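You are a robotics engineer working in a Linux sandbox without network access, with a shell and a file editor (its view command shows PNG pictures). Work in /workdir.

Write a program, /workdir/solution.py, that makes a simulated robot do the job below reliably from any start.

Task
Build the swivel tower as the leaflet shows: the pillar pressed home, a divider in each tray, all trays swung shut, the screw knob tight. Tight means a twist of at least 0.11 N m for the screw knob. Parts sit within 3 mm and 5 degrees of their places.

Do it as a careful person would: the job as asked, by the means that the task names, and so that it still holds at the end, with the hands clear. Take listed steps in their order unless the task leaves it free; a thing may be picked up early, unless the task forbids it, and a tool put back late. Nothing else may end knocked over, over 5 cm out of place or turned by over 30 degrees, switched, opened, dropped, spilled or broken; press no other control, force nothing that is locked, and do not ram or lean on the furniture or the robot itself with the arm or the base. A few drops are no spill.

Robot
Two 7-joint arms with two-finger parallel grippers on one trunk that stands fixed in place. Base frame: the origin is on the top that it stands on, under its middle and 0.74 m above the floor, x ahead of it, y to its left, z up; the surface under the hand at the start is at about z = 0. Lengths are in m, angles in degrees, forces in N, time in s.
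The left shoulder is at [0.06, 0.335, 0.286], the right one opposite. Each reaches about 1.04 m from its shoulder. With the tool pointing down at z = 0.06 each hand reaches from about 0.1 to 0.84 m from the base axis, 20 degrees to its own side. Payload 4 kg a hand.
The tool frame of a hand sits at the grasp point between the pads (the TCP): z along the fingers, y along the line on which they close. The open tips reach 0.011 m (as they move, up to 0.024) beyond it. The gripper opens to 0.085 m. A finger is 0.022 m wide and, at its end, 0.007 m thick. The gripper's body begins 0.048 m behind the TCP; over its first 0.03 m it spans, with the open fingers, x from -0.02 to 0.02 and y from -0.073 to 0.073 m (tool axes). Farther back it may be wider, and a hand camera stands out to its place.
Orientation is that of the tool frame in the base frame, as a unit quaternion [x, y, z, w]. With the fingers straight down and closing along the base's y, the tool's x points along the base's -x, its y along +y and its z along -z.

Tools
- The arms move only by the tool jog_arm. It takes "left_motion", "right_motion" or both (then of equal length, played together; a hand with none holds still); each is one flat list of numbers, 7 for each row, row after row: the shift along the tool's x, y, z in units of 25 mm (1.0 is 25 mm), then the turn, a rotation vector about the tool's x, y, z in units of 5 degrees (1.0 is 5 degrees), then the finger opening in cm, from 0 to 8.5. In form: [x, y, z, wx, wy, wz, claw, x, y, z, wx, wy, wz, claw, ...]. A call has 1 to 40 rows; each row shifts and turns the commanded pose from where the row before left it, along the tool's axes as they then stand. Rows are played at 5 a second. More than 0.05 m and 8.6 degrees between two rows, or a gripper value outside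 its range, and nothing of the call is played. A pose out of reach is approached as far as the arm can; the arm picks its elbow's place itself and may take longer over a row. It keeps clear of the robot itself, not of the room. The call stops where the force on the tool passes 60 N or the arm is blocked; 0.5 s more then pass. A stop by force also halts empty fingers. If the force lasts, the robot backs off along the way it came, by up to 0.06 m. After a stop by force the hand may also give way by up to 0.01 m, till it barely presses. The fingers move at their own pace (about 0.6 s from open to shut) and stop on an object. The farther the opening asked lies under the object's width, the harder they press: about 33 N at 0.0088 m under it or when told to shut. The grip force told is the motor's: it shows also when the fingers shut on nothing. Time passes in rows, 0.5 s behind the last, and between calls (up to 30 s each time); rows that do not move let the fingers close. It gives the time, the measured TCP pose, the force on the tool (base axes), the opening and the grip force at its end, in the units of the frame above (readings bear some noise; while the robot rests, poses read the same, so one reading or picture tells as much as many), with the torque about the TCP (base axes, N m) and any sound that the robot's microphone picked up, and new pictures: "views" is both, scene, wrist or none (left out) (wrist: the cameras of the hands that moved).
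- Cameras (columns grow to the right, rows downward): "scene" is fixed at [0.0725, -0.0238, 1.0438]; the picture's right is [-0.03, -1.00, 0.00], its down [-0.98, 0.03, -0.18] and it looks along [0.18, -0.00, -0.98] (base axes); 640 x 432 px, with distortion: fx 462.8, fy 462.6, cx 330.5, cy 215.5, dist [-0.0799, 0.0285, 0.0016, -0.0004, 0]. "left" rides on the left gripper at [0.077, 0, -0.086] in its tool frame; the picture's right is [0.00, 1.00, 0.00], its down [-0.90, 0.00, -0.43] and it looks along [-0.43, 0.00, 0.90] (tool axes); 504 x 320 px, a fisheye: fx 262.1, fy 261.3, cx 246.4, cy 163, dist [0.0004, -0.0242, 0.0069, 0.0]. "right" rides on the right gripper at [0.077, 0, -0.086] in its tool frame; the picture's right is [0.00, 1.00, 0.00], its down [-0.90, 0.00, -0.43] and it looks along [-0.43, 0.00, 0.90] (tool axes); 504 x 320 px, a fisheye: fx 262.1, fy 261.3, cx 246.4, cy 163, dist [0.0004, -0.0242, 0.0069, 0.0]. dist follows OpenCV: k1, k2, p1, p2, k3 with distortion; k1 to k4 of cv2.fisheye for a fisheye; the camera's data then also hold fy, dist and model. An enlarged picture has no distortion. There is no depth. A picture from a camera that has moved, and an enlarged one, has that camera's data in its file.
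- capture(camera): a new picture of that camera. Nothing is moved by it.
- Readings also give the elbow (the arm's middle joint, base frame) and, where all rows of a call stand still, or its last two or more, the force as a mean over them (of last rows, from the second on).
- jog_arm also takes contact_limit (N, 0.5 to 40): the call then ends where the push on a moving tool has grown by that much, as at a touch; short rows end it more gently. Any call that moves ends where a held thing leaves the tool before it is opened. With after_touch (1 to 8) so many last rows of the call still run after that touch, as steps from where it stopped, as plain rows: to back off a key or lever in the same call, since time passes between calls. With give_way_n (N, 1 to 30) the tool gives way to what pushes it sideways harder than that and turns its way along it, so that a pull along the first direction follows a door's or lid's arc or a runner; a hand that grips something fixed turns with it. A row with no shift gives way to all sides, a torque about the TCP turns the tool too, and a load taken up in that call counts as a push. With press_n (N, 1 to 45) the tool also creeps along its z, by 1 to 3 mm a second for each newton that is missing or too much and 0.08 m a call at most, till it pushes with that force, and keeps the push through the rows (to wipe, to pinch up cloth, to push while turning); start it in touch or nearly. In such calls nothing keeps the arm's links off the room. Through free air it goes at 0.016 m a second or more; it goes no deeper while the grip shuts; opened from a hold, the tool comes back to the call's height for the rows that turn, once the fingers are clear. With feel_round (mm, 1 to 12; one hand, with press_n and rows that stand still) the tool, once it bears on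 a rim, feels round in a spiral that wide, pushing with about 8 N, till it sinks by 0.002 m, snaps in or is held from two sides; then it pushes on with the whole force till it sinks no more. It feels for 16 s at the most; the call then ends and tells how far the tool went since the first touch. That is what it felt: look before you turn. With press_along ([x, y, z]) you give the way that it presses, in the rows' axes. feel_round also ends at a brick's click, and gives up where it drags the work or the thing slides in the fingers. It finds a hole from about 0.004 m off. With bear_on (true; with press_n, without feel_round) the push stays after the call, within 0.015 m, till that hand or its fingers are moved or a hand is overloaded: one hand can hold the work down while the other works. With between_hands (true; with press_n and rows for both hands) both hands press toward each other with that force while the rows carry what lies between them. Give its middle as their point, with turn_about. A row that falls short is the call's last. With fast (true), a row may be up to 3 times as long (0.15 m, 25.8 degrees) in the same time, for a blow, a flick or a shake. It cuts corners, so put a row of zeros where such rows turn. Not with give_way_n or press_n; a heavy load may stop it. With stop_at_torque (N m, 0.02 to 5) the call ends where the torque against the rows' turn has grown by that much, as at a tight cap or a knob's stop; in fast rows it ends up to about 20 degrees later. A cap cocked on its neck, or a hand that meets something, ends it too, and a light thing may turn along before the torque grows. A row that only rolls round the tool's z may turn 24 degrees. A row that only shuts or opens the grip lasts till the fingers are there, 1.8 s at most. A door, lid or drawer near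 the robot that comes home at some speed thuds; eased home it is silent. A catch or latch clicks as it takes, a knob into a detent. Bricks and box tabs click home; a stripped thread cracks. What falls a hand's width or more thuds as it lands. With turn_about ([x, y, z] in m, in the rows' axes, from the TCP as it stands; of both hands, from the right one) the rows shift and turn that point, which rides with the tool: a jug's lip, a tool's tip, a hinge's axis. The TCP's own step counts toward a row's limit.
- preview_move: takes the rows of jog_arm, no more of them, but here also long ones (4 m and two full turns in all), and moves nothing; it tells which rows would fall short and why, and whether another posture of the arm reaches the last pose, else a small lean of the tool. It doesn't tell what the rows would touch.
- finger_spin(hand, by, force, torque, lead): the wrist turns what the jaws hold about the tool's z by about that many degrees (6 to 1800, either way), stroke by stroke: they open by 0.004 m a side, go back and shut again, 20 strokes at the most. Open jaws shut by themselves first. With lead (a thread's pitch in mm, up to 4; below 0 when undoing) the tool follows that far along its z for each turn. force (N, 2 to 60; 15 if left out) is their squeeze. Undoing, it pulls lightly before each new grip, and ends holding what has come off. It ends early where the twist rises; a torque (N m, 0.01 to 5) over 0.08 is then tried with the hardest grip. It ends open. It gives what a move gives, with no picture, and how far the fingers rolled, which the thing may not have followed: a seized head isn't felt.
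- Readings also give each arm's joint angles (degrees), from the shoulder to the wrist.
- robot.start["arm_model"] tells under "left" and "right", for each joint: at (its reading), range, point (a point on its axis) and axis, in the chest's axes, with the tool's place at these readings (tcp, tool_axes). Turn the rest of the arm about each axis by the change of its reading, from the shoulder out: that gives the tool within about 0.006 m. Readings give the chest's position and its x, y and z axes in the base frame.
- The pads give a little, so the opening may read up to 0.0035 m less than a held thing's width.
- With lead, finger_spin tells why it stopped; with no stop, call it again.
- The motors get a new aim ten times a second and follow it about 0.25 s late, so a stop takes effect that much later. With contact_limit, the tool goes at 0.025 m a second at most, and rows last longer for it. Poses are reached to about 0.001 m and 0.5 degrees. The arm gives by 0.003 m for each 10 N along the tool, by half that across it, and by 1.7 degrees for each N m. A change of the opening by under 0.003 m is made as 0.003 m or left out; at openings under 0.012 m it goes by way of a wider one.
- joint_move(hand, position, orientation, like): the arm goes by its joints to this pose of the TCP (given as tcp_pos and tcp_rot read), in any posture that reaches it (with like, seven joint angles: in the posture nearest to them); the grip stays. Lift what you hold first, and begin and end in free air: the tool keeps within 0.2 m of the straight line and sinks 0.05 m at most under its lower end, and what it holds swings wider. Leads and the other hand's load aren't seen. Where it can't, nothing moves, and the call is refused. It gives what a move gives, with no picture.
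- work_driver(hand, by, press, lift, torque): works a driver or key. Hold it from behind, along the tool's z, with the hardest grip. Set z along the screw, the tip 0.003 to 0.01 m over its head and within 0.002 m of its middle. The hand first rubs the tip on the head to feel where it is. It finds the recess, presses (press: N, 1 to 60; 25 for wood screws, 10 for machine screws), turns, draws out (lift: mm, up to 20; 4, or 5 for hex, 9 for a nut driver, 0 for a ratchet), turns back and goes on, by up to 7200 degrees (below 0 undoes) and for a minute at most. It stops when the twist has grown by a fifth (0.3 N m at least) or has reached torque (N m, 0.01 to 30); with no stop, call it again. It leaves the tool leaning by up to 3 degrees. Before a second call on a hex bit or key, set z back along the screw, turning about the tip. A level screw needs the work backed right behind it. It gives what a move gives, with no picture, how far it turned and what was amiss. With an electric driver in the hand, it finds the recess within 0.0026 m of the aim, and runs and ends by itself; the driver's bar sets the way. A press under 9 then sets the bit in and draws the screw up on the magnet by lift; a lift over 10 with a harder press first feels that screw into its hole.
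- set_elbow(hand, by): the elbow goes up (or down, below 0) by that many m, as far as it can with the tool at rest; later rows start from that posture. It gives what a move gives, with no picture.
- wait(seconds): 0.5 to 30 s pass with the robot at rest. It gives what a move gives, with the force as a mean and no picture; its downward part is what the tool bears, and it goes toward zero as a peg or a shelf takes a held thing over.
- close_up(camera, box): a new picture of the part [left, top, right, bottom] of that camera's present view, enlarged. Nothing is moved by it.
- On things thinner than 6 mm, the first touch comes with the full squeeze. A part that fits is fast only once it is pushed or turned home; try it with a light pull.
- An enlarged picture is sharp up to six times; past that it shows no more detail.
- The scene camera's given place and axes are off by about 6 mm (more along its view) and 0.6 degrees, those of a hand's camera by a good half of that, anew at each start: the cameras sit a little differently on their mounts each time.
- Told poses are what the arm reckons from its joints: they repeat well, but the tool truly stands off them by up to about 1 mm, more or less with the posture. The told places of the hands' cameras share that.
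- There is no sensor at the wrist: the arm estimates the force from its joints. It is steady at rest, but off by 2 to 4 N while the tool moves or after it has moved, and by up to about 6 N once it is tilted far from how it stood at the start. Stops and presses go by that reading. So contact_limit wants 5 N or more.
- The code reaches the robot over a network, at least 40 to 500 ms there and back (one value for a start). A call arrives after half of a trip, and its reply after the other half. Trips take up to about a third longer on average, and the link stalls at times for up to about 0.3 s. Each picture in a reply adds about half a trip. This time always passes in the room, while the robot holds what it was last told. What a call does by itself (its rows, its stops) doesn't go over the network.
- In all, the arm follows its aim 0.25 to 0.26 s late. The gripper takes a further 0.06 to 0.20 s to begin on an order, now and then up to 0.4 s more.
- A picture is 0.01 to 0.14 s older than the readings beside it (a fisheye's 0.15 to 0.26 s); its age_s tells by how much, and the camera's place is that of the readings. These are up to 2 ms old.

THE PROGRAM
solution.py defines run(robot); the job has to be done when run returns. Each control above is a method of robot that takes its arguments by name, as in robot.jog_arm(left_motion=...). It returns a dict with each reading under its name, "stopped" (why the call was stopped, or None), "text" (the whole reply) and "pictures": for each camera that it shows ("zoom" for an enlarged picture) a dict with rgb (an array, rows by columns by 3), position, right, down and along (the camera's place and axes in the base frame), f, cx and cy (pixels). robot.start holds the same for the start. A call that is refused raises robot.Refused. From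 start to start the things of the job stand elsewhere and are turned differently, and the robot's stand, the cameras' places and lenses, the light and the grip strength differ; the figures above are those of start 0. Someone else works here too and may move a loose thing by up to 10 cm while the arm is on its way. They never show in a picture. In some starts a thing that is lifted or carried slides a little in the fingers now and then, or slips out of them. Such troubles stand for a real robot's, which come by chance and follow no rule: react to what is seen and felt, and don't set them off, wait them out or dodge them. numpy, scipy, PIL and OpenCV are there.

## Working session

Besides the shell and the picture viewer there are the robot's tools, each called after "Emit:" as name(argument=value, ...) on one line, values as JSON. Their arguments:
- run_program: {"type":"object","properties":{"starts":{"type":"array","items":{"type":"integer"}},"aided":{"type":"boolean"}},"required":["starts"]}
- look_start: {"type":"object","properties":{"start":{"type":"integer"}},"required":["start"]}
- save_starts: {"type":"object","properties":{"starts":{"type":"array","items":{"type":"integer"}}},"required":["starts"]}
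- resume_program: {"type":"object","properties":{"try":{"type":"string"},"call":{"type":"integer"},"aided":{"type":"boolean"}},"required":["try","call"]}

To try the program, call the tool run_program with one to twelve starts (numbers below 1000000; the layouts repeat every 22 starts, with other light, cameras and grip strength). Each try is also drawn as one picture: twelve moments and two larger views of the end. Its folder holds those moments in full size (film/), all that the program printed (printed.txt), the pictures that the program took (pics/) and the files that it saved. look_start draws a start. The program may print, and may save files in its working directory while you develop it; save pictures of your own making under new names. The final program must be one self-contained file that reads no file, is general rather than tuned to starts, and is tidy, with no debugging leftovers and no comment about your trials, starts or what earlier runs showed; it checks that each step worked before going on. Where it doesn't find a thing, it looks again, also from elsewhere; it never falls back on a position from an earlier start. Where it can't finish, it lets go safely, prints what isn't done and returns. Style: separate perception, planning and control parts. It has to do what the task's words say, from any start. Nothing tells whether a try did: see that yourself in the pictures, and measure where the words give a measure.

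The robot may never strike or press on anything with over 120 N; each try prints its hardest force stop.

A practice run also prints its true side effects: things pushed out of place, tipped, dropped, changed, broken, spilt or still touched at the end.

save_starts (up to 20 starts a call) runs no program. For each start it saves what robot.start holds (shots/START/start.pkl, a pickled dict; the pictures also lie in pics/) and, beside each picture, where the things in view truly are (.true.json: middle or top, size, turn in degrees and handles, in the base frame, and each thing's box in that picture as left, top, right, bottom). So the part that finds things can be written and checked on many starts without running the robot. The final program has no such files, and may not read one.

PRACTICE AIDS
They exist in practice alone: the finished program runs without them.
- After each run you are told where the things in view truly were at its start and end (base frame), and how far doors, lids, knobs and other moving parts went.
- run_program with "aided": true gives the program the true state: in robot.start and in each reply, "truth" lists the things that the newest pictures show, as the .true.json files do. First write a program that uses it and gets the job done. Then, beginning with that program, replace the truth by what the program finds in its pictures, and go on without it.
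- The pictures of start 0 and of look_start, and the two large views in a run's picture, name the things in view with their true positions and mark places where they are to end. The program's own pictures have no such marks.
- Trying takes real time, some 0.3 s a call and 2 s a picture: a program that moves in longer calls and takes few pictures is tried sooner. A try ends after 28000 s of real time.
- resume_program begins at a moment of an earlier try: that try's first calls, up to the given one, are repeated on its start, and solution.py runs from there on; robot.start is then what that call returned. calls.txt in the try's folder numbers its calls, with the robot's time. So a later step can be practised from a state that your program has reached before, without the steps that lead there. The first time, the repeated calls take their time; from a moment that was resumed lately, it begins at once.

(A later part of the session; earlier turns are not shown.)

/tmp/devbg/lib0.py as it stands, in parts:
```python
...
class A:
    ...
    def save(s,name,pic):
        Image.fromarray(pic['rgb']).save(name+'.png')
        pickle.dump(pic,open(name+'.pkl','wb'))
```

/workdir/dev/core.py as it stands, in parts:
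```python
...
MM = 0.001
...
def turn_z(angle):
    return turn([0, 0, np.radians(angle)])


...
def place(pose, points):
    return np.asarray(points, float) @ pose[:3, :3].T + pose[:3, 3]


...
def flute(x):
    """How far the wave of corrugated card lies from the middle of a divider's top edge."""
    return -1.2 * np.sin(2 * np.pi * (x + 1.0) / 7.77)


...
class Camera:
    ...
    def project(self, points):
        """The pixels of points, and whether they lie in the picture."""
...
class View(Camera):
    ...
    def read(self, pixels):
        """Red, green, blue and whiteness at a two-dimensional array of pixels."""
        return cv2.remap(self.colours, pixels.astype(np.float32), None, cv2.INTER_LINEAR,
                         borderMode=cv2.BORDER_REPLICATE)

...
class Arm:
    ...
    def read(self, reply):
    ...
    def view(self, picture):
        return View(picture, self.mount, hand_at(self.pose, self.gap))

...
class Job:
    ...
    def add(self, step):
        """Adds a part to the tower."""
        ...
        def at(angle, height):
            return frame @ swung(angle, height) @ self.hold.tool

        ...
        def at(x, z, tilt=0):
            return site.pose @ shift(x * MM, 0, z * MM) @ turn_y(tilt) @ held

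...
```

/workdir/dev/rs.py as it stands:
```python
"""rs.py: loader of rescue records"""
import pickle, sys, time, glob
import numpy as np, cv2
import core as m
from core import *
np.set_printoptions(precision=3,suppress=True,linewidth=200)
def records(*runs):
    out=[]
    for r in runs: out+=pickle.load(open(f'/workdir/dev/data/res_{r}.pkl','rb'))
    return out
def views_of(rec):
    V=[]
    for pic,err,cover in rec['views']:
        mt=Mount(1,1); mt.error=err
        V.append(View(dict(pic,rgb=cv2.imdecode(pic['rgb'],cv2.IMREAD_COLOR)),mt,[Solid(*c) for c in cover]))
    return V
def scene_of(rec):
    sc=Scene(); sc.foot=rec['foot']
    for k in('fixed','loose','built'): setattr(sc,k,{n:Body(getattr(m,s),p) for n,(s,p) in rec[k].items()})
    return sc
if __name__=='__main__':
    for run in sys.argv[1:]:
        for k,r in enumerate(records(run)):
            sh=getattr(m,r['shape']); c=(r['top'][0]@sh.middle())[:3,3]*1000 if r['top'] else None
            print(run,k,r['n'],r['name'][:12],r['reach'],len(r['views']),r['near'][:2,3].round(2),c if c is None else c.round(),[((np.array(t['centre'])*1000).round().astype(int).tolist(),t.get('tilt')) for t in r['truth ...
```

Emit:
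run_program(starts=[11,13,14,15,16,17,18,19], aided=true)

```text
start 11: the program crashed; ended at 334 s after 171 calls; force stops 0; side effects: none; picture: runs/020_start11/film.png
truly, at the start (base frame, m): tower foot middle [0.225, 0.252, 0.076], turned 166.0 degrees; blue round tray middle [0.164, 0.055, 0.012], turned 141.0 degrees; white divider middle [0.48, 0.067, 0.018], turned 0.0 degrees; green round tray middle [0.248, 0.524, 0.012], turned -90.0 degrees; white divider middle [0.48, 0.041, 0.018], turned 0.0 degrees; yellow round tray middle [0.337, 0.047, 0.012], turned -158.0 degrees; white divider middle [0.48, 0.015, 0.018], turned 0.0 degrees; orange round tray middle [0.21, 0.412, 0.012], turned -82.0 degrees; white divider middle [0.48, -0.011, 0.018], turned 0.0 degrees; red round tray middle [0.391, 0.423, 0.012], turned 70.0 degrees; white divider middle [0.48, -0.037, 0.018], turned 0.0 degrees; tower lid middle [0.4, 0.275, 0.012], turned -78.0 degrees; white pillar middle [0.475, 0.17, 0.068], turned -90.0 degrees; screw knob middle [0.36, 0.157, 0.011], turned 95.0 degrees; jute twine reel middle [0.395, 0.515, 0.022], turned -90.0 degrees; sloping panel middle [0.355, -0.137, 0.043], turned -90.0 degrees
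truly, at the end (base frame, m): tower foot middle [0.226, 0.251, 0.076], turned 166.0 degrees; blue round tray middle [0.221, 0.254, 0.027], turned 166.0 degrees; white divider middle [0.276, 0.212, 0.017], turned 4.0 degrees; green round tray middle [0.248, 0.524, 0.012], turned -90.0 degrees; white divider middle [0.481, 0.041, 0.018], turned 0.0 degrees; yellow round tray middle [0.337, 0.047, 0.012], turned -158.0 degrees; white divider middle [0.479, 0.015, 0.018], turned 1.0 degrees; orange round tray middle [0.21, 0.412, 0.012], turned -82.0 degrees; white divider middle [0.309, 0.172, 0.002], turned 0.0 degrees; red round tray middle [0.391, 0.423, 0.012], turned 70.0 degrees; white divider middle [0.48, -0.037, 0.018], turned 0.0 degrees; tower lid middle [0.4, 0.275, 0.012], turned -78.0 degrees; white pillar middle [0.27, 0.249, 0.08], turned -74.0 degrees; screw knob middle [0.386, -0.059, 0.011], turned 176.0 degrees; sloping panel middle [0.355, -0.137, 0.043], turned -90.0 degrees; sloping panel middle [0.355, -0.171, 0.043], turned -90.0 degrees
skip divider of the blue tray
divider of t [276, 212, 17] 90
divider of t [481, 41, 18] 0
divider of t [479, 15, 18] 0
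divider of t [309, 172, 2] 90
Traceback (most recent call last):
  File "solution.py", line 2779, in run
    _go(_job(robot))
    ~~~^^^^^^^^^^^^^
  File "solution.py", line 2819, in _go
    job.pick_up(arm, step, grip); _drop(job, step, rng)
                                  ~~~~~^^^^^^^^^^^^^^^^
  File "solution.py", line 2791, in _drop
    rows = np.reshape(arm.rows(poses[:40]), (-1, 7)); rows[-5:, 6] = job.hold.grip.opening * 100
                                                                     ^^^^^^^^^^^^^
AttributeError: 'NoneType' object has no attribute 'grip'

start 13: the program crashed; ended at 331 s after 177 calls; force stops 0; side effects: none; picture: runs/020_start13/film.png
truly, at the start (base frame, m): tower foot middle [0.215, 0.53, 0.076], turned 106.0 degrees; blue round tray middle [0.181, 0.379, 0.012], turned 88.0 degrees; white divider middle [0.48, 0.367, 0.018], turned 0.0 degrees; green round tray middle [0.106, 0.798, 0.012], turned 86.0 degrees; white divider middle [0.48, 0.341, 0.018], turned 0.0 degrees; yellow round tray middle [0.301, 0.333, 0.012], turned 178.0 degrees; white divider middle [0.48, 0.315, 0.018], turned 0.0 degrees; orange round tray middle [0.266, 0.715, 0.012], turned -104.0 degrees; white divider middle [0.48, 0.289, 0.018], turned 0.0 degrees; red round tray middle [0.435, 0.709, 0.012], turned -109.0 degrees; white divider middle [0.48, 0.263, 0.018], turned 0.0 degrees; tower lid middle [0.382, 0.56, 0.012], turned -87.0 degrees; white pillar middle [0.475, 0.47, 0.068], turned -90.0 degrees; screw knob middle [0.424, 0.45, 0.011], turned -162.0 degrees; sloping panel middle [0.355, 0.061, 0.043], turned -90.0 degrees; sloping panel middle [0.355, 0.095, 0.043], turned -90.0 degrees
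truly, at the end (base frame, m): tower foot middle [0.215, 0.53, 0.076], turned 106.0 degrees; blue round tray middle [0.181, 0.379, 0.012], turned 88.0 degrees; white divider middle [0.466, 0.399, 0.004], turned 4.0 degrees; green round tray middle [0.106, 0.798, 0.012], turned 86.0 degrees; white divider middle [0.409, 0.4, 0.004], turned 30.0 degrees; yellow round tray middle [0.301, 0.333, 0.012], turned 178.0 degrees; white divider middle [0.481, 0.315, 0.018], turned 0.0 degrees; orange round tray middle [0.266, 0.715, 0.012], turned -104.0 degrees; white divider middle [0.284, 0.462, 0.01], turned 72.0 degrees; red round tray middle [0.435, 0.709, 0.012], turned -109.0 degrees; white divider middle [0.261, 0.495, 0.025], turned 91.0 degrees; tower lid middle [0.382, 0.56, 0.012], turned -87.0 degrees; white pillar middle [0.476, 0.47, 0.068], turned -95.0 degrees; screw knob middle [0.411, 0.242, 0.011], turned 92.0 degrees; sloping panel middle [0.355, 0.163, 0.043], turned -90.0 degrees; sloping panel middle [0.355, 0.129, 0.043], turned -90.0 degrees
pillar [476, 470, 68] 0
divider of t [466, 400, 4] 102
divider of t [409, 400, 4] 104
divider of t [481, 315, 18] 0
divider of t [284, 462, 10] 0
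divider of t [261, 495, 25] 0
Traceback (most recent call last):
  File "solution.py", line 2779, in run
    _go(_job(robot))
    ~~~^^^^^^^^^^^^^
  File "solution.py", line 2819, in _go
    job.pick_up(arm, step, grip); _drop(job, step, rng)
                                  ~~~~~^^^^^^^^^^^^^^^^
  File "solution.py", line 2791, in _drop
    rows = np.reshape(arm.rows(poses[:40]), (-1, 7)); rows[-5:, 6] = job.hold.grip.opening * 100
                                                                     ^^^^^^^^^^^^^
AttributeError: 'NoneType' object has no attribute 'grip'

start 14: the program crashed; ended at 357 s after 191 calls; force stops 0; side effects: none; picture: runs/020_start14/film.png
truly, at the start (base frame, m): tower foot middle [0.198, -0.053, 0.076], turned 101.0 degrees; blue round tray middle [0.23, -0.276, 0.012], turned 172.0 degrees; white divider middle [0.48, -0.233, 0.018], turned 0.0 degrees; green round tray middle [0.116, 0.155, 0.012], turned 19.0 degrees; white divider middle [0.48, -0.259, 0.018], turned 0.0 degrees; yellow round tray middle [0.375, -0.271, 0.012], turned -160.0 degrees; white divider middle [0.48, -0.285, 0.018], turned 0.0 degrees; orange round tray middle [0.268, 0.113, 0.012], turned -74.0 degrees; white divider middle [0.48, -0.311, 0.018], turned 0.0 degrees; red round tray middle [0.44, 0.113, 0.012], turned -77.0 degrees; white divider middle [0.48, -0.337, 0.018], turned 0.0 degrees; tower lid middle [0.423, -0.037, 0.012], turned 157.0 degrees; white pillar middle [0.475, -0.13, 0.068], turned -90.0 degrees; screw knob middle [0.29, -0.39, 0.011], turned -71.0 degrees; jute twine reel middle [0.395, 0.215, 0.022], turned -90.0 degrees; leaflet middle [0.639, -0.09, 0.133], turned -90.0 degrees
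truly, at the end (base frame, m): tower foot middle [0.198, -0.053, 0.076], turned 101.0 degrees; blue round tray middle [0.2, -0.046, 0.027], turned 101.0 degrees; white divider middle [0.466, -0.227, 0.024], turned 5.0 degrees; green round tray middle [0.116, 0.155, 0.012], turned 19.0 degrees; white divider middle [0.353, -0.168, 0.01], turned 46.0 degrees; yellow round tray middle [0.375, -0.271, 0.012], turned -160.0 degrees; white divider middle [0.48, -0.285, 0.018], turned 0.0 degrees; orange round tray middle [0.268, 0.113, 0.012], turned -74.0 degrees; white divider middle [0.292, -0.138, 0.002], turned 65.0 degrees; red round tray middle [0.44, 0.113, 0.012], turned -77.0 degrees; white divider middle [0.481, -0.337, 0.018], turned 0.0 degrees; tower lid middle [0.423, -0.037, 0.012], turned 157.0 degrees; white pillar middle [0.215, -0.093, 0.08], turned -109.0 degrees; screw knob middle [0.323, 0.004, 0.011], turned -34.0 degrees; jute twine reel middle [0.395, 0.215, 0.022], turned -90.0 degrees; leaflet middle [0.639, -0.09, 0.133], turned -90.0 degrees
divider of t [466, -227, 24] 0
divider of t [353, -168, 10] 0
divider of t [480, -285, 18] 0
divider of t [292, -138, 2] 90
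trouble divider of the red tray the right arm fell short: stopped in row 3 (right hand): the held thing left the tool; the commanded pose is now the measured one
divider of t [481, -337, 18] 0
Traceback (most recent call last):
  File "solution.py", line 2779, in run
    _go(_job(robot))
    ~~~^^^^^^^^^^^^^
  File "solution.py", line 2819, in _go
    job.pick_up(arm, step, grip); _drop(job, step, rng)
                                  ~~~~~^^^^^^^^^^^^^^^^
  File "solution.py", line 2791, in _drop
    rows = np.reshape(arm.rows(poses[:40]), (-1, 7)); rows[-5:, 6] = job.hold.grip.opening * 100
                                                                     ^^^^^^^^^^^^^
AttributeError: 'NoneType' object has no attribute 'grip'

start 15: the program crashed; ended at 376 s after 210 calls; force stops 0; side effects: none; picture: runs/020_start15/film.png
truly, at the start (base frame, m): tower foot middle [0.253, 0.245, 0.076], turned -92.0 degrees; blue round tray middle [0.132, 0.076, 0.012], turned 171.0 degrees; white divider middle [0.48, 0.067, 0.018], turned 0.0 degrees; green round tray middle [0.215, 0.539, 0.012], turned 83.0 degrees; white divider middle [0.48, 0.041, 0.018], turned 0.0 degrees; yellow round tray middle [0.335, 0.062, 0.012], turned -7.0 degrees; white divider middle [0.48, 0.015, 0.018], turned 0.0 degrees; orange round tray middle [0.197, 0.4, 0.012], turned -12.0 degrees; white divider middle [0.48, -0.011, 0.018], turned 0.0 degrees; red round tray middle [0.414, 0.395, 0.012], turned -82.0 degrees; white divider middle [0.48, -0.037, 0.018], turned 0.0 degrees; tower lid middle [0.388, 0.276, 0.012], turned -90.0 degrees; white pillar middle [0.475, 0.17, 0.068], turned -90.0 degrees; screw knob middle [0.147, 0.188, 0.011], turned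 57.0 degrees; sloping panel middle [0.355, -0.137, 0.043], turned -90.0 degrees; jute twine reel middle [0.395, 0.515, 0.022], turned -90.0 degrees
truly, at the end (base frame, m): tower foot middle [0.254, 0.246, 0.076], turned -90.0 degrees; blue round tray middle [0.252, 0.24, 0.027], turned -91.0 degrees; white divider middle [0.48, 0.067, 0.018], turned 0.0 degrees; green round tray middle [0.215, 0.539, 0.012], turned 83.0 degrees; white divider middle [0.481, 0.041, 0.018], turned 0.0 degrees; yellow round tray middle [0.335, 0.062, 0.012], turned -7.0 degrees; white divider middle [0.389, 0.109, 0.002], turned 80.0 degrees; orange round tray middle [0.197, 0.4, 0.012], turned -12.0 degrees; white divider middle [0.322, 0.169, 0.002], turned 63.0 degrees; red round tray middle [0.414, 0.395, 0.012], turned -82.0 degrees; white divider middle [0.385, 0.078, 0.018], turned 46.0 degrees; tower lid middle [0.388, 0.276, 0.012], turned -90.0 degrees; white pillar middle [0.246, 0.289, 0.08], turned -60.0 degrees; screw knob middle [0.387, -0.026, 0.011], turned 148.0 degrees; sloping panel middle [0.355, -0.137, 0.043], turned -90.0 degrees; sloping panel middle [0.355, -0.171, 0.043], turned -90.0 degrees
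blue tray: it stuck on the rod
divider of t [480, 67, 18] 0
divider of t [481, 41, 18] 0
divider of t [389, 109, 2] 90
divider of t [322, 169, 2] 90
divider of t [385, 78, 18] 98
Traceback (most recent call last):
  File "solution.py", line 2779, in run
    _go(_job(robot))
    ~~~^^^^^^^^^^^^^
  File "solution.py", line 2819, in _go
    job.pick_up(arm, step, grip); _drop(job, step, rng)
                                  ~~~~~^^^^^^^^^^^^^^^^
  File "solution.py", line 2791, in _drop
    rows = np.reshape(arm.rows(poses[:40]), (-1, 7)); rows[-5:, 6] = job.hold.grip.opening * 100
                                                                     ^^^^^^^^^^^^^
AttributeError: 'NoneType' object has no attribute 'grip'

start 16: the program crashed; ended at 441 s after 194 calls; force stops 0; side effects: none; picture: runs/020_start16/film.png
truly, at the start (base frame, m): tower foot middle [0.239, -0.185, 0.076], turned -35.0 degrees; blue round tray middle [0.22, -0.362, 0.012], turned 91.0 degrees; white divider middle [0.48, -0.333, 0.018], turned 0.0 degrees; green round tray middle [0.217, 0.12, 0.012], turned -94.0 degrees; white divider middle [0.48, -0.359, 0.018], turned 0.0 degrees; yellow round tray middle [0.349, -0.364, 0.012], turned -165.0 degrees; white divider middle [0.48, -0.385, 0.018], turned 0.0 degrees; orange round tray middle [0.184, 0.003, 0.012], turned -83.0 degrees; white divider middle [0.48, -0.411, 0.018], turned 0.0 degrees; red round tray middle [0.417, 0.01, 0.012], turned 103.0 degrees; white divider middle [0.48, -0.437, 0.018], turned 0.0 degrees; tower lid middle [0.412, -0.129, 0.012], turned -100.0 degrees; white pillar middle [0.475, -0.23, 0.068], turned -90.0 degrees; screw knob middle [0.336, -0.469, 0.011], turned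 -103.0 degrees; jute twine reel middle [0.395, 0.115, 0.022], turned -90.0 degrees; sloping panel middle [0.355, -0.537, 0.043], turned -90.0 degrees
truly, at the end (base frame, m): tower foot middle [0.24, -0.184, 0.076], turned -35.0 degrees; blue round tray middle [0.244, -0.191, 0.027], turned -34.0 degrees; white divider middle [0.48, -0.333, 0.018], turned 0.0 degrees; green round tray middle [0.217, 0.12, 0.012], turned -94.0 degrees; white divider middle [0.404, -0.32, 0.002], turned 81.0 degrees; yellow round tray middle [0.349, -0.364, 0.012], turned -165.0 degrees; white divider middle [0.471, -0.378, 0.024], turned 14.0 degrees; orange round tray middle [0.184, 0.003, 0.012], turned -83.0 degrees; white divider middle [0.309, -0.293, 0.01], turned -175.0 degrees; red round tray middle [0.417, 0.01, 0.012], turned 103.0 degrees; white divider middle [0.462, -0.414, 0.024], turned -5.0 degrees; tower lid middle [0.412, -0.129, 0.012], turned -100.0 degrees; white pillar middle [0.199, -0.166, 0.08], turned -50.0 degrees; screw knob middle [0.443, 0.076, 0.011], turned 64.0 degrees; jute twine reel middle [0.395, 0.115, 0.022], turned -90.0 degrees; big cardboard bundle middle [0.465, 0.37, 0.018], turned -90.0 degrees
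divider of t [480, -333, 18] 0
divider of t [404, -320, 2] 90
divider of t [471, -378, 24] 0
divider of t [309, -293, 10] 0
divider of t [462, -414, 24] 0
Traceback (most recent call last):
  File "solution.py", line 2779, in run
    _go(_job(robot))
    ~~~^^^^^^^^^^^^^
  File "solution.py", line 2819, in _go
    job.pick_up(arm, step, grip); _drop(job, step, rng)
                                  ~~~~~^^^^^^^^^^^^^^^^
  File "solution.py", line 2791, in _drop
    rows = np.reshape(arm.rows(poses[:40]), (-1, 7)); rows[-5:, 6] = job.hold.grip.opening * 100
                                                                     ^^^^^^^^^^^^^
AttributeError: 'NoneType' object has no attribute 'grip'

start 17: the program ran to its end; ended at 557 s after 278 calls; force stops 0; side effects: none; picture: runs/020_start17/film.png
truly, at the start (base frame, m): tower foot middle [0.299, 0.261, 0.076], turned -90.0 degrees; blue round tray middle [0.243, -0.004, 0.012], turned -88.0 degrees; white divider middle [0.48, 0.067, 0.018], turned 0.0 degrees; green round tray middle [0.283, 0.525, 0.012], turned -78.0 degrees; white divider middle [0.48, 0.041, 0.018], turned 0.0 degrees; yellow round tray middle [0.198, 0.117, 0.012], turned -169.0 degrees; white divider middle [0.48, 0.015, 0.018], turned 0.0 degrees; orange round tray middle [0.268, 0.411, 0.012], turned -89.0 degrees; white divider middle [0.48, -0.011, 0.018], turned 0.0 degrees; red round tray middle [0.444, 0.397, 0.012], turned -88.0 degrees; white divider middle [0.48, -0.037, 0.018], turned 0.0 degrees; tower lid middle [0.439, 0.28, 0.012], turned -86.0 degrees; white pillar middle [0.475, 0.17, 0.068], turned -90.0 degrees; screw knob middle [0.341, 0.162, 0.011], turned -6.0 degrees; sloping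 panel middle [0.355, -0.137, 0.043], turned -90.0 degrees; jute twine reel middle [0.395, 0.515, 0.022], turned -90.0 degrees
truly, at the end (base frame, m): tower foot middle [0.299, 0.261, 0.076], turned -90.0 degrees; blue round tray middle [0.243, -0.004, 0.012], turned -88.0 degrees; white divider middle [0.479, 0.069, 0.018], turned 0.0 degrees; green round tray middle [0.283, 0.52, 0.012], turned -78.0 degrees; white divider middle [0.411, 0.165, 0.002], turned 116.0 degrees; yellow round tray middle [0.198, 0.117, 0.012], turned -169.0 degrees; white divider middle [0.364, 0.169, 0.009], turned 62.0 degrees; orange round tray middle [0.272, 0.408, 0.012], turned -88.0 degrees; white divider middle [0.394, 0.108, 0.012], turned 41.0 degrees; red round tray middle [0.445, 0.393, 0.012], turned -86.0 degrees; white divider middle [0.453, 0.004, 0.024], turned 13.0 degrees; tower lid middle [0.399, 0.279, 0.028], turned -84.0 degrees; white pillar middle [0.437, 0.296, 0.008], turned 51.0 degrees; screw knob middle [0.338, 0.164, 0.011], turned -10.0 degrees; sloping panel middle [0.355, -0.205, 0.043], turned -90.0 degrees; sloping panel middle [0.355, -0.171, 0.043], turned -90.0 degrees
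pillar [392, 241, 17] 81
divider of t [479, 69, 18] 18
divider of t [411, 165, 2] 90
divider of t [365, 168, 10] 17
divider of t [394, 108, 12] 3
divider of t [453, 4, 24] 0
trouble knob the fingers met something on their way
lid [399, 279, 28] 0
red tray [445, 393, 12] 0
green tray [283, 520, 12] 0
orange tray [272, 408, 12] 0

start 18: the program crashed; ended at 368 s after 195 calls; force stops 0; side effects: none; picture: runs/020_start18/film.png
truly, at the start (base frame, m): tower foot middle [0.224, -0.081, 0.076], turned -102.0 degrees; blue round tray middle [0.176, -0.239, 0.012], turned -101.0 degrees; white divider middle [0.48, -0.183, 0.018], turned 0.0 degrees; green round tray middle [0.203, 0.257, 0.012], turned 175.0 degrees; white divider middle [0.48, -0.209, 0.018], turned 0.0 degrees; yellow round tray middle [0.375, -0.221, 0.012], turned -160.0 degrees; white divider middle [0.48, -0.235, 0.018], turned 0.0 degrees; orange round tray middle [0.187, 0.119, 0.012], turned 173.0 degrees; white divider middle [0.48, -0.261, 0.018], turned 0.0 degrees; red round tray middle [0.336, 0.16, 0.012], turned 102.0 degrees; white divider middle [0.48, -0.287, 0.018], turned 0.0 degrees; tower lid middle [0.472, 0.051, 0.012], turned -3.0 degrees; white pillar middle [0.475, -0.08, 0.068], turned -90.0 degrees; screw knob middle [0.388, -0.328, 0.011], turned -80.0 degrees; jute twine reel middle [0.395, 0.265, 0.022], turned -90.0 degrees; leaflet middle [0.64, -0.028, 0.133], turned -91.0 degrees
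truly, at the end (base frame, m): tower foot middle [0.225, -0.081, 0.076], turned -102.0 degrees; blue round tray middle [0.222, -0.086, 0.027], turned -102.0 degrees; white divider middle [0.294, -0.115, 0.002], turned 77.0 degrees; green round tray middle [0.203, 0.257, 0.012], turned 175.0 degrees; white divider middle [0.48, -0.207, 0.018], turned 0.0 degrees; yellow round tray middle [0.375, -0.221, 0.012], turned -160.0 degrees; white divider middle [0.347, -0.161, 0.01], turned 40.0 degrees; orange round tray middle [0.187, 0.119, 0.012], turned 173.0 degrees; white divider middle [0.345, -0.213, 0.021], turned 152.0 degrees; red round tray middle [0.336, 0.16, 0.012], turned 102.0 degrees; white divider middle [0.469, -0.277, 0.024], turned 5.0 degrees; tower lid middle [0.472, 0.051, 0.012], turned -3.0 degrees; white pillar middle [0.225, -0.037, 0.08], turned -57.0 degrees; screw knob middle [0.382, -0.036, 0.011], turned -24.0 degrees; leaflet middle [0.64, -0.028, 0.133], turned -91.0 degrees; sloping panel middle [0.355, -0.489, 0.043], turned -90.0 degrees
divider of t [294, -115, 2] 90
divider of t [480, -207, 18] 18
divider of t [347, -161, 10] 0
divider of t [345, -213, 21] 98
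divider of t [469, -277, 24] 0
Traceback (most recent call last):
  File "solution.py", line 2779, in run
    _go(_job(robot))
    ~~~^^^^^^^^^^^^^
  File "solution.py", line 2819, in _go
    job.pick_up(arm, step, grip); _drop(job, step, rng)
                                  ~~~~~^^^^^^^^^^^^^^^^
  File "solution.py", line 2791, in _drop
    rows = np.reshape(arm.rows(poses[:40]), (-1, 7)); rows[-5:, 6] = job.hold.grip.opening * 100
                                                                     ^^^^^^^^^^^^^
AttributeError: 'NoneType' object has no attribute 'grip'

start 19: the program crashed; ended at 318 s after 188 calls; force stops 0; side effects: none; picture: runs/020_start19/film.png
truly, at the start (base frame, m): tower foot middle [0.296, 0.211, 0.076], turned -177.0 degrees; blue round tray middle [0.143, 0.047, 0.012], turned 134.0 degrees; white divider middle [0.48, 0.067, 0.018], turned 0.0 degrees; green round tray middle [0.282, 0.53, 0.012], turned -86.0 degrees; white divider middle [0.48, 0.041, 0.018], turned 0.0 degrees; yellow round tray middle [0.319, 0.041, 0.012], turned -104.0 degrees; white divider middle [0.48, 0.015, 0.018], turned 0.0 degrees; orange round tray middle [0.213, 0.361, 0.012], turned -89.0 degrees; white divider middle [0.48, -0.011, 0.018], turned 0.0 degrees; red round tray middle [0.47, 0.414, 0.012], turned 169.0 degrees; white divider middle [0.48, -0.037, 0.018], turned 0.0 degrees; tower lid middle [0.436, 0.257, 0.012], turned -91.0 degrees; white pillar middle [0.475, 0.17, 0.068], turned -90.0 degrees; screw knob middle [0.599, -0.067, 0.011], turned 85.0 degrees; jute twine reel middle [0.395, 0.515, 0.022], turned -90.0 degrees; big cardboard bundle middle [0.465, 0.77, 0.018], turned -90.0 degrees
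truly, at the end (base frame, m): tower foot middle [0.297, 0.21, 0.076], turned -178.0 degrees; blue round tray middle [0.291, 0.213, 0.027], turned -178.0 degrees; white divider middle [0.431, 0.106, 0.01], turned 0.0 degrees; green round tray middle [0.282, 0.53, 0.012], turned -86.0 degrees; white divider middle [0.48, 0.04, 0.018], turned 0.0 degrees; yellow round tray middle [0.319, 0.041, 0.012], turned -104.0 degrees; white divider middle [0.48, 0.015, 0.018], turned 0.0 degrees; orange round tray middle [0.213, 0.361, 0.012], turned -89.0 degrees; white divider middle [0.48, -0.011, 0.018], turned 0.0 degrees; red round tray middle [0.47, 0.414, 0.012], turned 169.0 degrees; white divider middle [0.48, -0.035, 0.018], turned 0.0 degrees; tower lid middle [0.436, 0.257, 0.012], turned -91.0 degrees; white pillar middle [0.34, 0.221, 0.08], turned -87.0 degrees; screw knob middle [0.386, -0.031, 0.011], turned 25.0 degrees; sloping panel middle [0.355, -0.137, 0.043], turned -90.0 degrees; sloping panel middle [0.355, -0.171, 0.043], turned -90.0 degrees
divider of t [431, 106, 10] 0
divider of t [480, 40, 18] 0
divider of t [480, 15, 18] 0
divider of t [480, -11, 18] 0
divider of t [480, -35, 18] 18
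Traceback (most recent call last):
  File "solution.py", line 2779, in run
    _go(_job(robot))
    ~~~^^^^^^^^^^^^^
  File "solution.py", line 2819, in _go
    job.pick_up(arm, step, grip); _drop(job, step, rng)
                                  ~~~~~^^^^^^^^^^^^^^^^
  File "solution.py", line 2791, in _drop
    rows = np.reshape(arm.rows(poses[:40]), (-1, 7)); rows[-5:, 6] = job.hold.grip.opening * 100
                                                                     ^^^^^^^^^^^^^
AttributeError: 'NoneType' object has no attribute 'grip'
```

```bash
cd /workdir/dev; for s in 11 13 14 15 16 17 18 19; do cp ../runs/020_start$s/cases.pkl data/res_020_start$s.pkl; done; cat >> rs.py <<'E'
def close_of(rec): return views_of(dict(views=rec['close']))
ALL=[f'020_start{s}' for s in (11,13,14,15,16,17,18,19)]
def cases(shape=None,runs=None):
    out=[]
    for run in runs or ALL:
        for k,r in enumerate(records(run)):
            r['id']=f'{run[-2:]}.{k}'
            if 'close' in r and r['close'] and shape in (None,r['shape']): out.append(r)
    return out
E
cat > rs2.py <<'E'
from rs import *; from util import save
ims=[]
C=cases('DIVIDER')
for r in C[int(sys.argv[1]):int(sys.argv[2])]:
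    for v in close_of(r)[:2]:
        im=v.picture['rgb']; im=cv2.resize(im,None,fx=260/max(im.shape[:2]),fy=260/max(im.shape[:2]),interpolation=cv2.INTER_AREA)
        im=cv2.copyMakeBorder(im,0,260-im.shape[0],0,260-im.shape[1],0)
        cv2.putText(im,f"{r['id']} z{r['target']['centre'][2]*1000:.0f} t{r['target']['tilt']}",(4,16),0,0.5,(255,255,0),1); ims.append(im)
print(len(C),v.picture['rgb'].shape)
save(ims,6)
E
OMP_NUM_THREADS=1 python3 rs2.py 0 15
```

```text
39 (504, 504, 3)
```

View /workdir/dev/v.png

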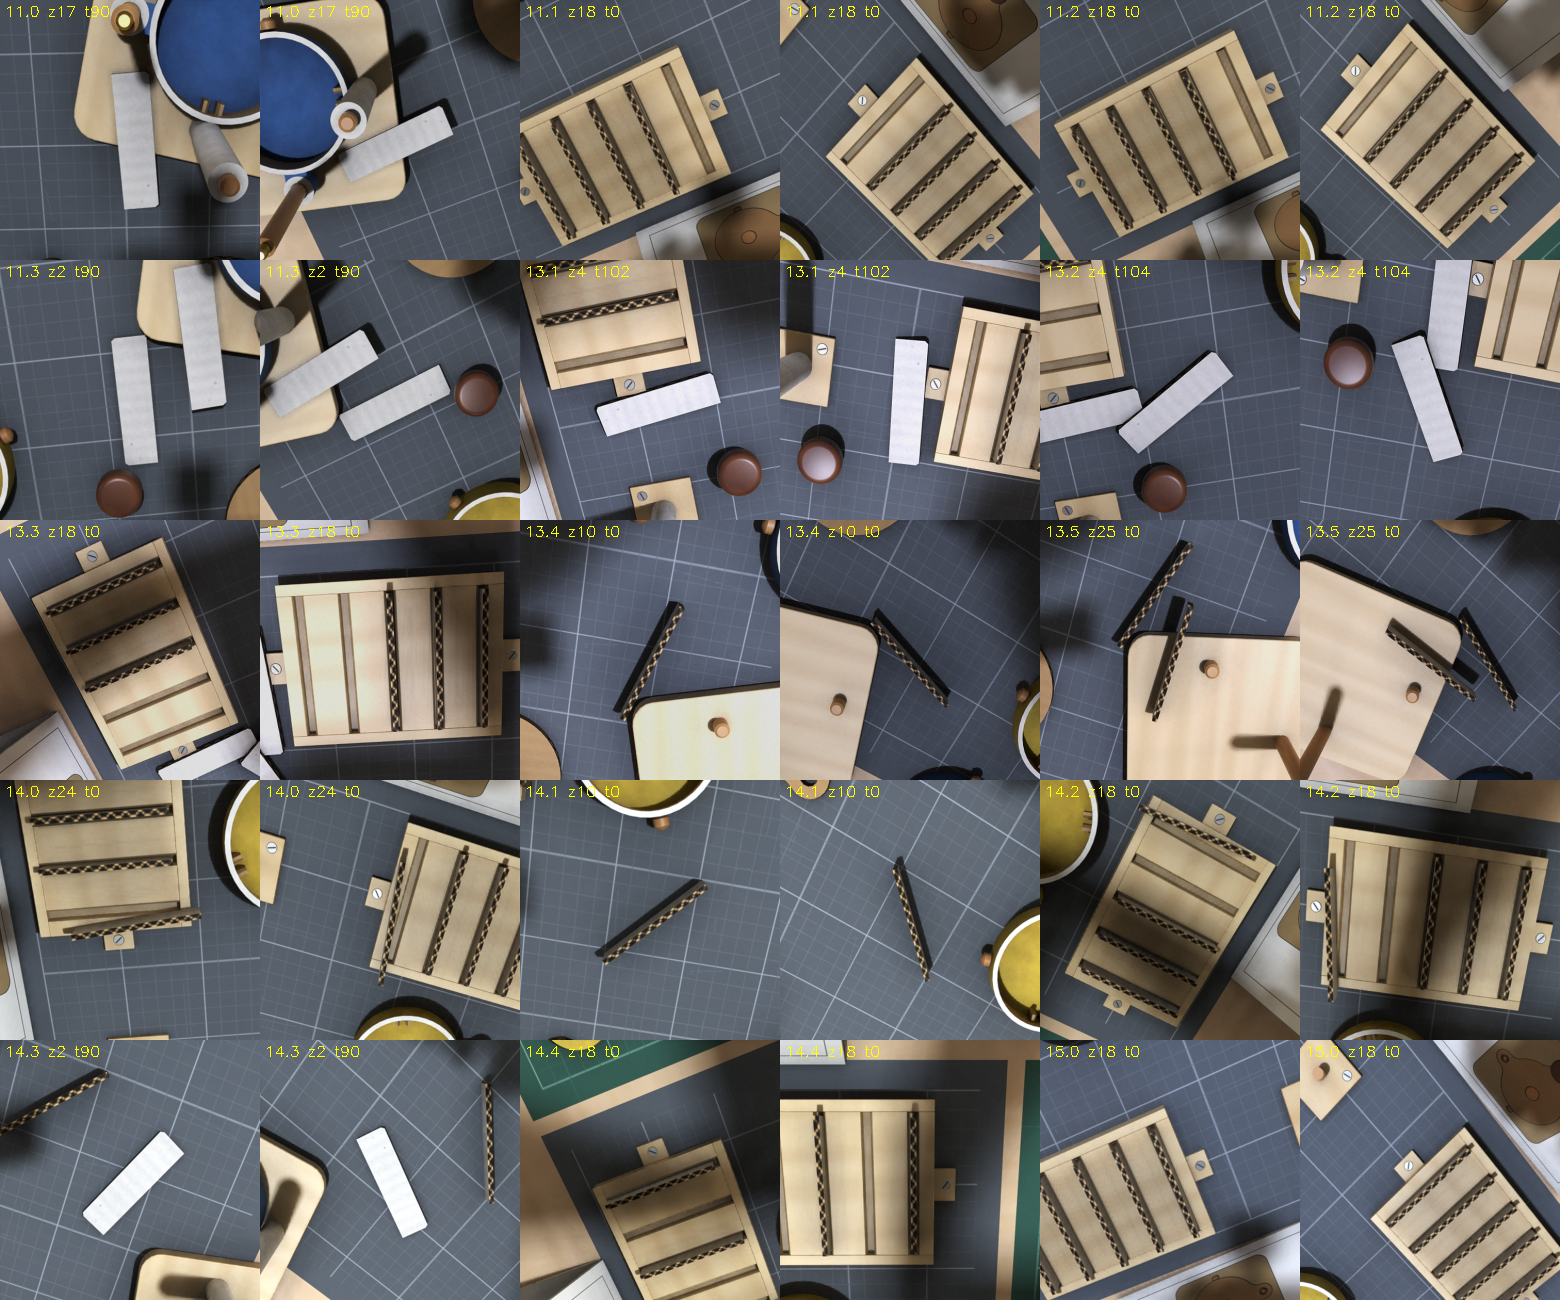

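```bash
cd /workdir/dev; cat > rs3.py <<'E'
from rs import *; from util import save
CELL=1*MM
def flute_map(view,height,corner,n,solids,yaws):
    g=np.arange(n)*CELL; pts=np.dstack([*np.meshgrid(corner[0]+g,corner[1]+g),np.full((n,n),height)])
    px,inside=view.project(pts); grey=np.log(view.read(px)[...,:3].mean(2)+15)
    grey=(grey-cv2.GaussianBlur(grey,(0,0),2.5)).astype(np.float32)
    x=np.arange(-36.5,37,0.5); out=[]
    for yaw in yaws:
        k=np.zeros((81,81),np.float32)
        for s in (1,-1):
            p=place(turn_z(yaw),np.c_[x,s*flute(x),0*x])[:,:2]+40
            f=np.floor(p).astype(int); r=p-f
            for dx,dy in itertools.product((0,1),(0,1)):
                np.add.at(k,(f[:,1]+dy,f[:,0]+dx),s*abs(1-dx-r[:,0])*abs(1-dy-r[:,1])/len(x))
        out.append(cv2.filter2D(grey,-1,k)*inside)
    return np.array(out)
ims=[]
for r in cases('DIVIDER'):
    t=r['target']
    if t['tilt']>40: continue
    V=views_of(r); corner=r['near'][:2,3]-0.19; yaws=np.arange(0,180,2); t0=time.time(); h=t['foot_top_z'][1]
    M=[flute_map(v,h,corner,380,[],yaws) for v in V]
    c=np.rint((np.array(t['centre'][:2])-corner)/CELL).astype(int)
    mask=np.ones((380,380),bool)
    for T in r['truth']:
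        cv2.circle(mask.view(np.uint8),tuple(np.rint((np.array(T['centre'][:2])-corner)/CELL).astype(int).tolist()),50,0,-1)
    D=np.array([[cv2.dilate(a,np.ones((5,5))) for a in mm] for mm in M]); S=np.sort(D,0)[1:].mean(0).max(0)
    loc=lambda A:A[max(c[1]-6,0):c[1]+7,max(c[0]-6,0):c[0]+7].max()
    print(r['id'],t['centre'],t['tilt'],[f'{loc(a.max(0)):.2f}/{a.max(0)[mask].max():.2f}' for a in M],f'{loc(S):.2f}/{S[mask].max():.2f}',f'{time.time()-t0:.1f}s',flush=True)
    ims.append(cv2.cvtColor(np.clip(S*1500,0,255).astype(np.uint8),cv2.COLOR_GRAY2RGB)); cv2.circle(ims[-1],tuple(c.tolist()),20,(255,0,0))
save(ims[:12],4)
E
OMP_NUM_THREADS=1 python3 rs3.py
```

```text
11.1 [0.481, 0.041, 0.018] 0 ['0.07/0.04', '0.04/0.04', '0.04/0.04'] 0.06/0.04 8.4s
11.2 [0.479, 0.015, 0.018] 0 ['0.08/0.04', '0.05/0.03', '0.04/0.05'] 0.07/0.04 8.0s
13.3 [0.481, 0.315, 0.018] 0 ['0.06/0.05', '0.09/0.06', '0.07/0.05'] 0.08/0.04 8.1s
13.4 [0.284, 0.462, 0.01] 0 ['0.06/0.05', '0.07/0.04', '0.09/0.07'] 0.08/0.05 8.0s
13.5 [0.261, 0.495, 0.025] 0 ['0.05/0.05', '0.07/0.07', '0.10/0.07'] 0.08/0.05 6.3s
14.0 [0.466, -0.227, 0.024] 0 ['0.05/0.04', '0.05/0.05', '0.06/0.04'] 0.06/0.04 7.8s
14.1 [0.353, -0.168, 0.01] 0 ['0.05/0.04', '0.06/0.03', '0.07/0.04'] 0.07/0.03 8.2s
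14.2 [0.48, -0.285, 0.018] 0 ['0.06/0.04', '0.05/0.05', '0.07/0.04'] 0.06/0.03 8.0s
14.4 [0.481, -0.337, 0.018] 0 ['0.05/0.04', '0.07/0.05', '0.03/0.08'] 0.06/0.05 8.1s
15.0 [0.48, 0.067, 0.018] 0 ['0.04/0.03', '0.04/0.03', '0.03/0.04'] 0.04/0.03 8.1s
15.1 [0.481, 0.041, 0.018] 0 ['0.05/0.03', '0.05/0.03', '0.03/0.04'] 0.05/0.03 8.2s
16.0 [0.48, -0.333, 0.018] 0 ['0.05/0.04', '0.07/0.06', '0.06/0.04'] 0.06/0.04 8.2s
16.2 [0.471, -0.378, 0.024] 0 ['0.08/0.05', '0.07/0.06', '0.06/0.04'] 0.07/0.04 8.0s
16.3 [0.309, -0.293, 0.01] 0 ['0.06/0.04', '0.05/0.05', '0.06/0.05'] 0.06/0.05 7.9s
16.4 [0.462, -0.414, 0.024] 0 ['0.09/0.05', '0.08/0.06', '0.04/0.05'] 0.08/0.05 7.8s
17.1 [0.479, 0.069, 0.018] 18 ['0.07/0.06', '0.08/0.06', '0.04/0.06'] 0.08/0.05 7.9s
17.3 [0.365, 0.168, 0.01] 17 ['0.06/0.06', '0.07/0.05', '0.08/0.05'] 0.08/0.05 6.0s
17.4 [0.394, 0.108, 0.012] 3 ['0.03/0.05', '0.06/0.05', '0.03/0.04'] 0.04/0.04 7.8s
17.5 [0.453, 0.004, 0.024] 0 ['0.05/0.03', '0.05/0.04', '0.04/0.04'] 0.05/0.03 7.8s
18.1 [0.48, -0.207, 0.018] 18 ['0.05/0.05', '0.07/0.05', '0.04/0.05'] 0.06/0.05 7.8s
18.2 [0.347, -0.161, 0.01] 0 ['0.03/0.03', '0.05/0.04', '0.05/0.03'] 0.05/0.03 8.0s
18.4 [0.469, -0.277, 0.024] 0 ['0.04/0.04', '0.06/0.06', '0.06/0.05'] 0.06/0.04 7.8s
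19.0 [0.431, 0.106, 0.01] 0 ['0.01/0.02', '0.01/0.02', '0.02/0.02'] 0.02/0.02 7.7s
19.1 [0.48, 0.04, 0.018] 0 ['0.01/0.03', '0.02/0.03', '0.02/0.03'] 0.02/0.02 7.8s
19.2 [0.48, 0.015, 0.018] 0 ['0.02/0.02', '0.01/0.03', '0.02/0.02'] 0.02/0.02 7.9s
19.3 [0.48, -0.011, 0.018] 0 ['0.01/0.02', '0.02/0.02', '0.02/0.03'] 0.02/0.02 8.2s
19.4 [0.48, -0.035, 0.018] 18 ['0.01/0.03', '0.01/0.03', '0.02/0.03'] 0.01/0.02 8.2s
```

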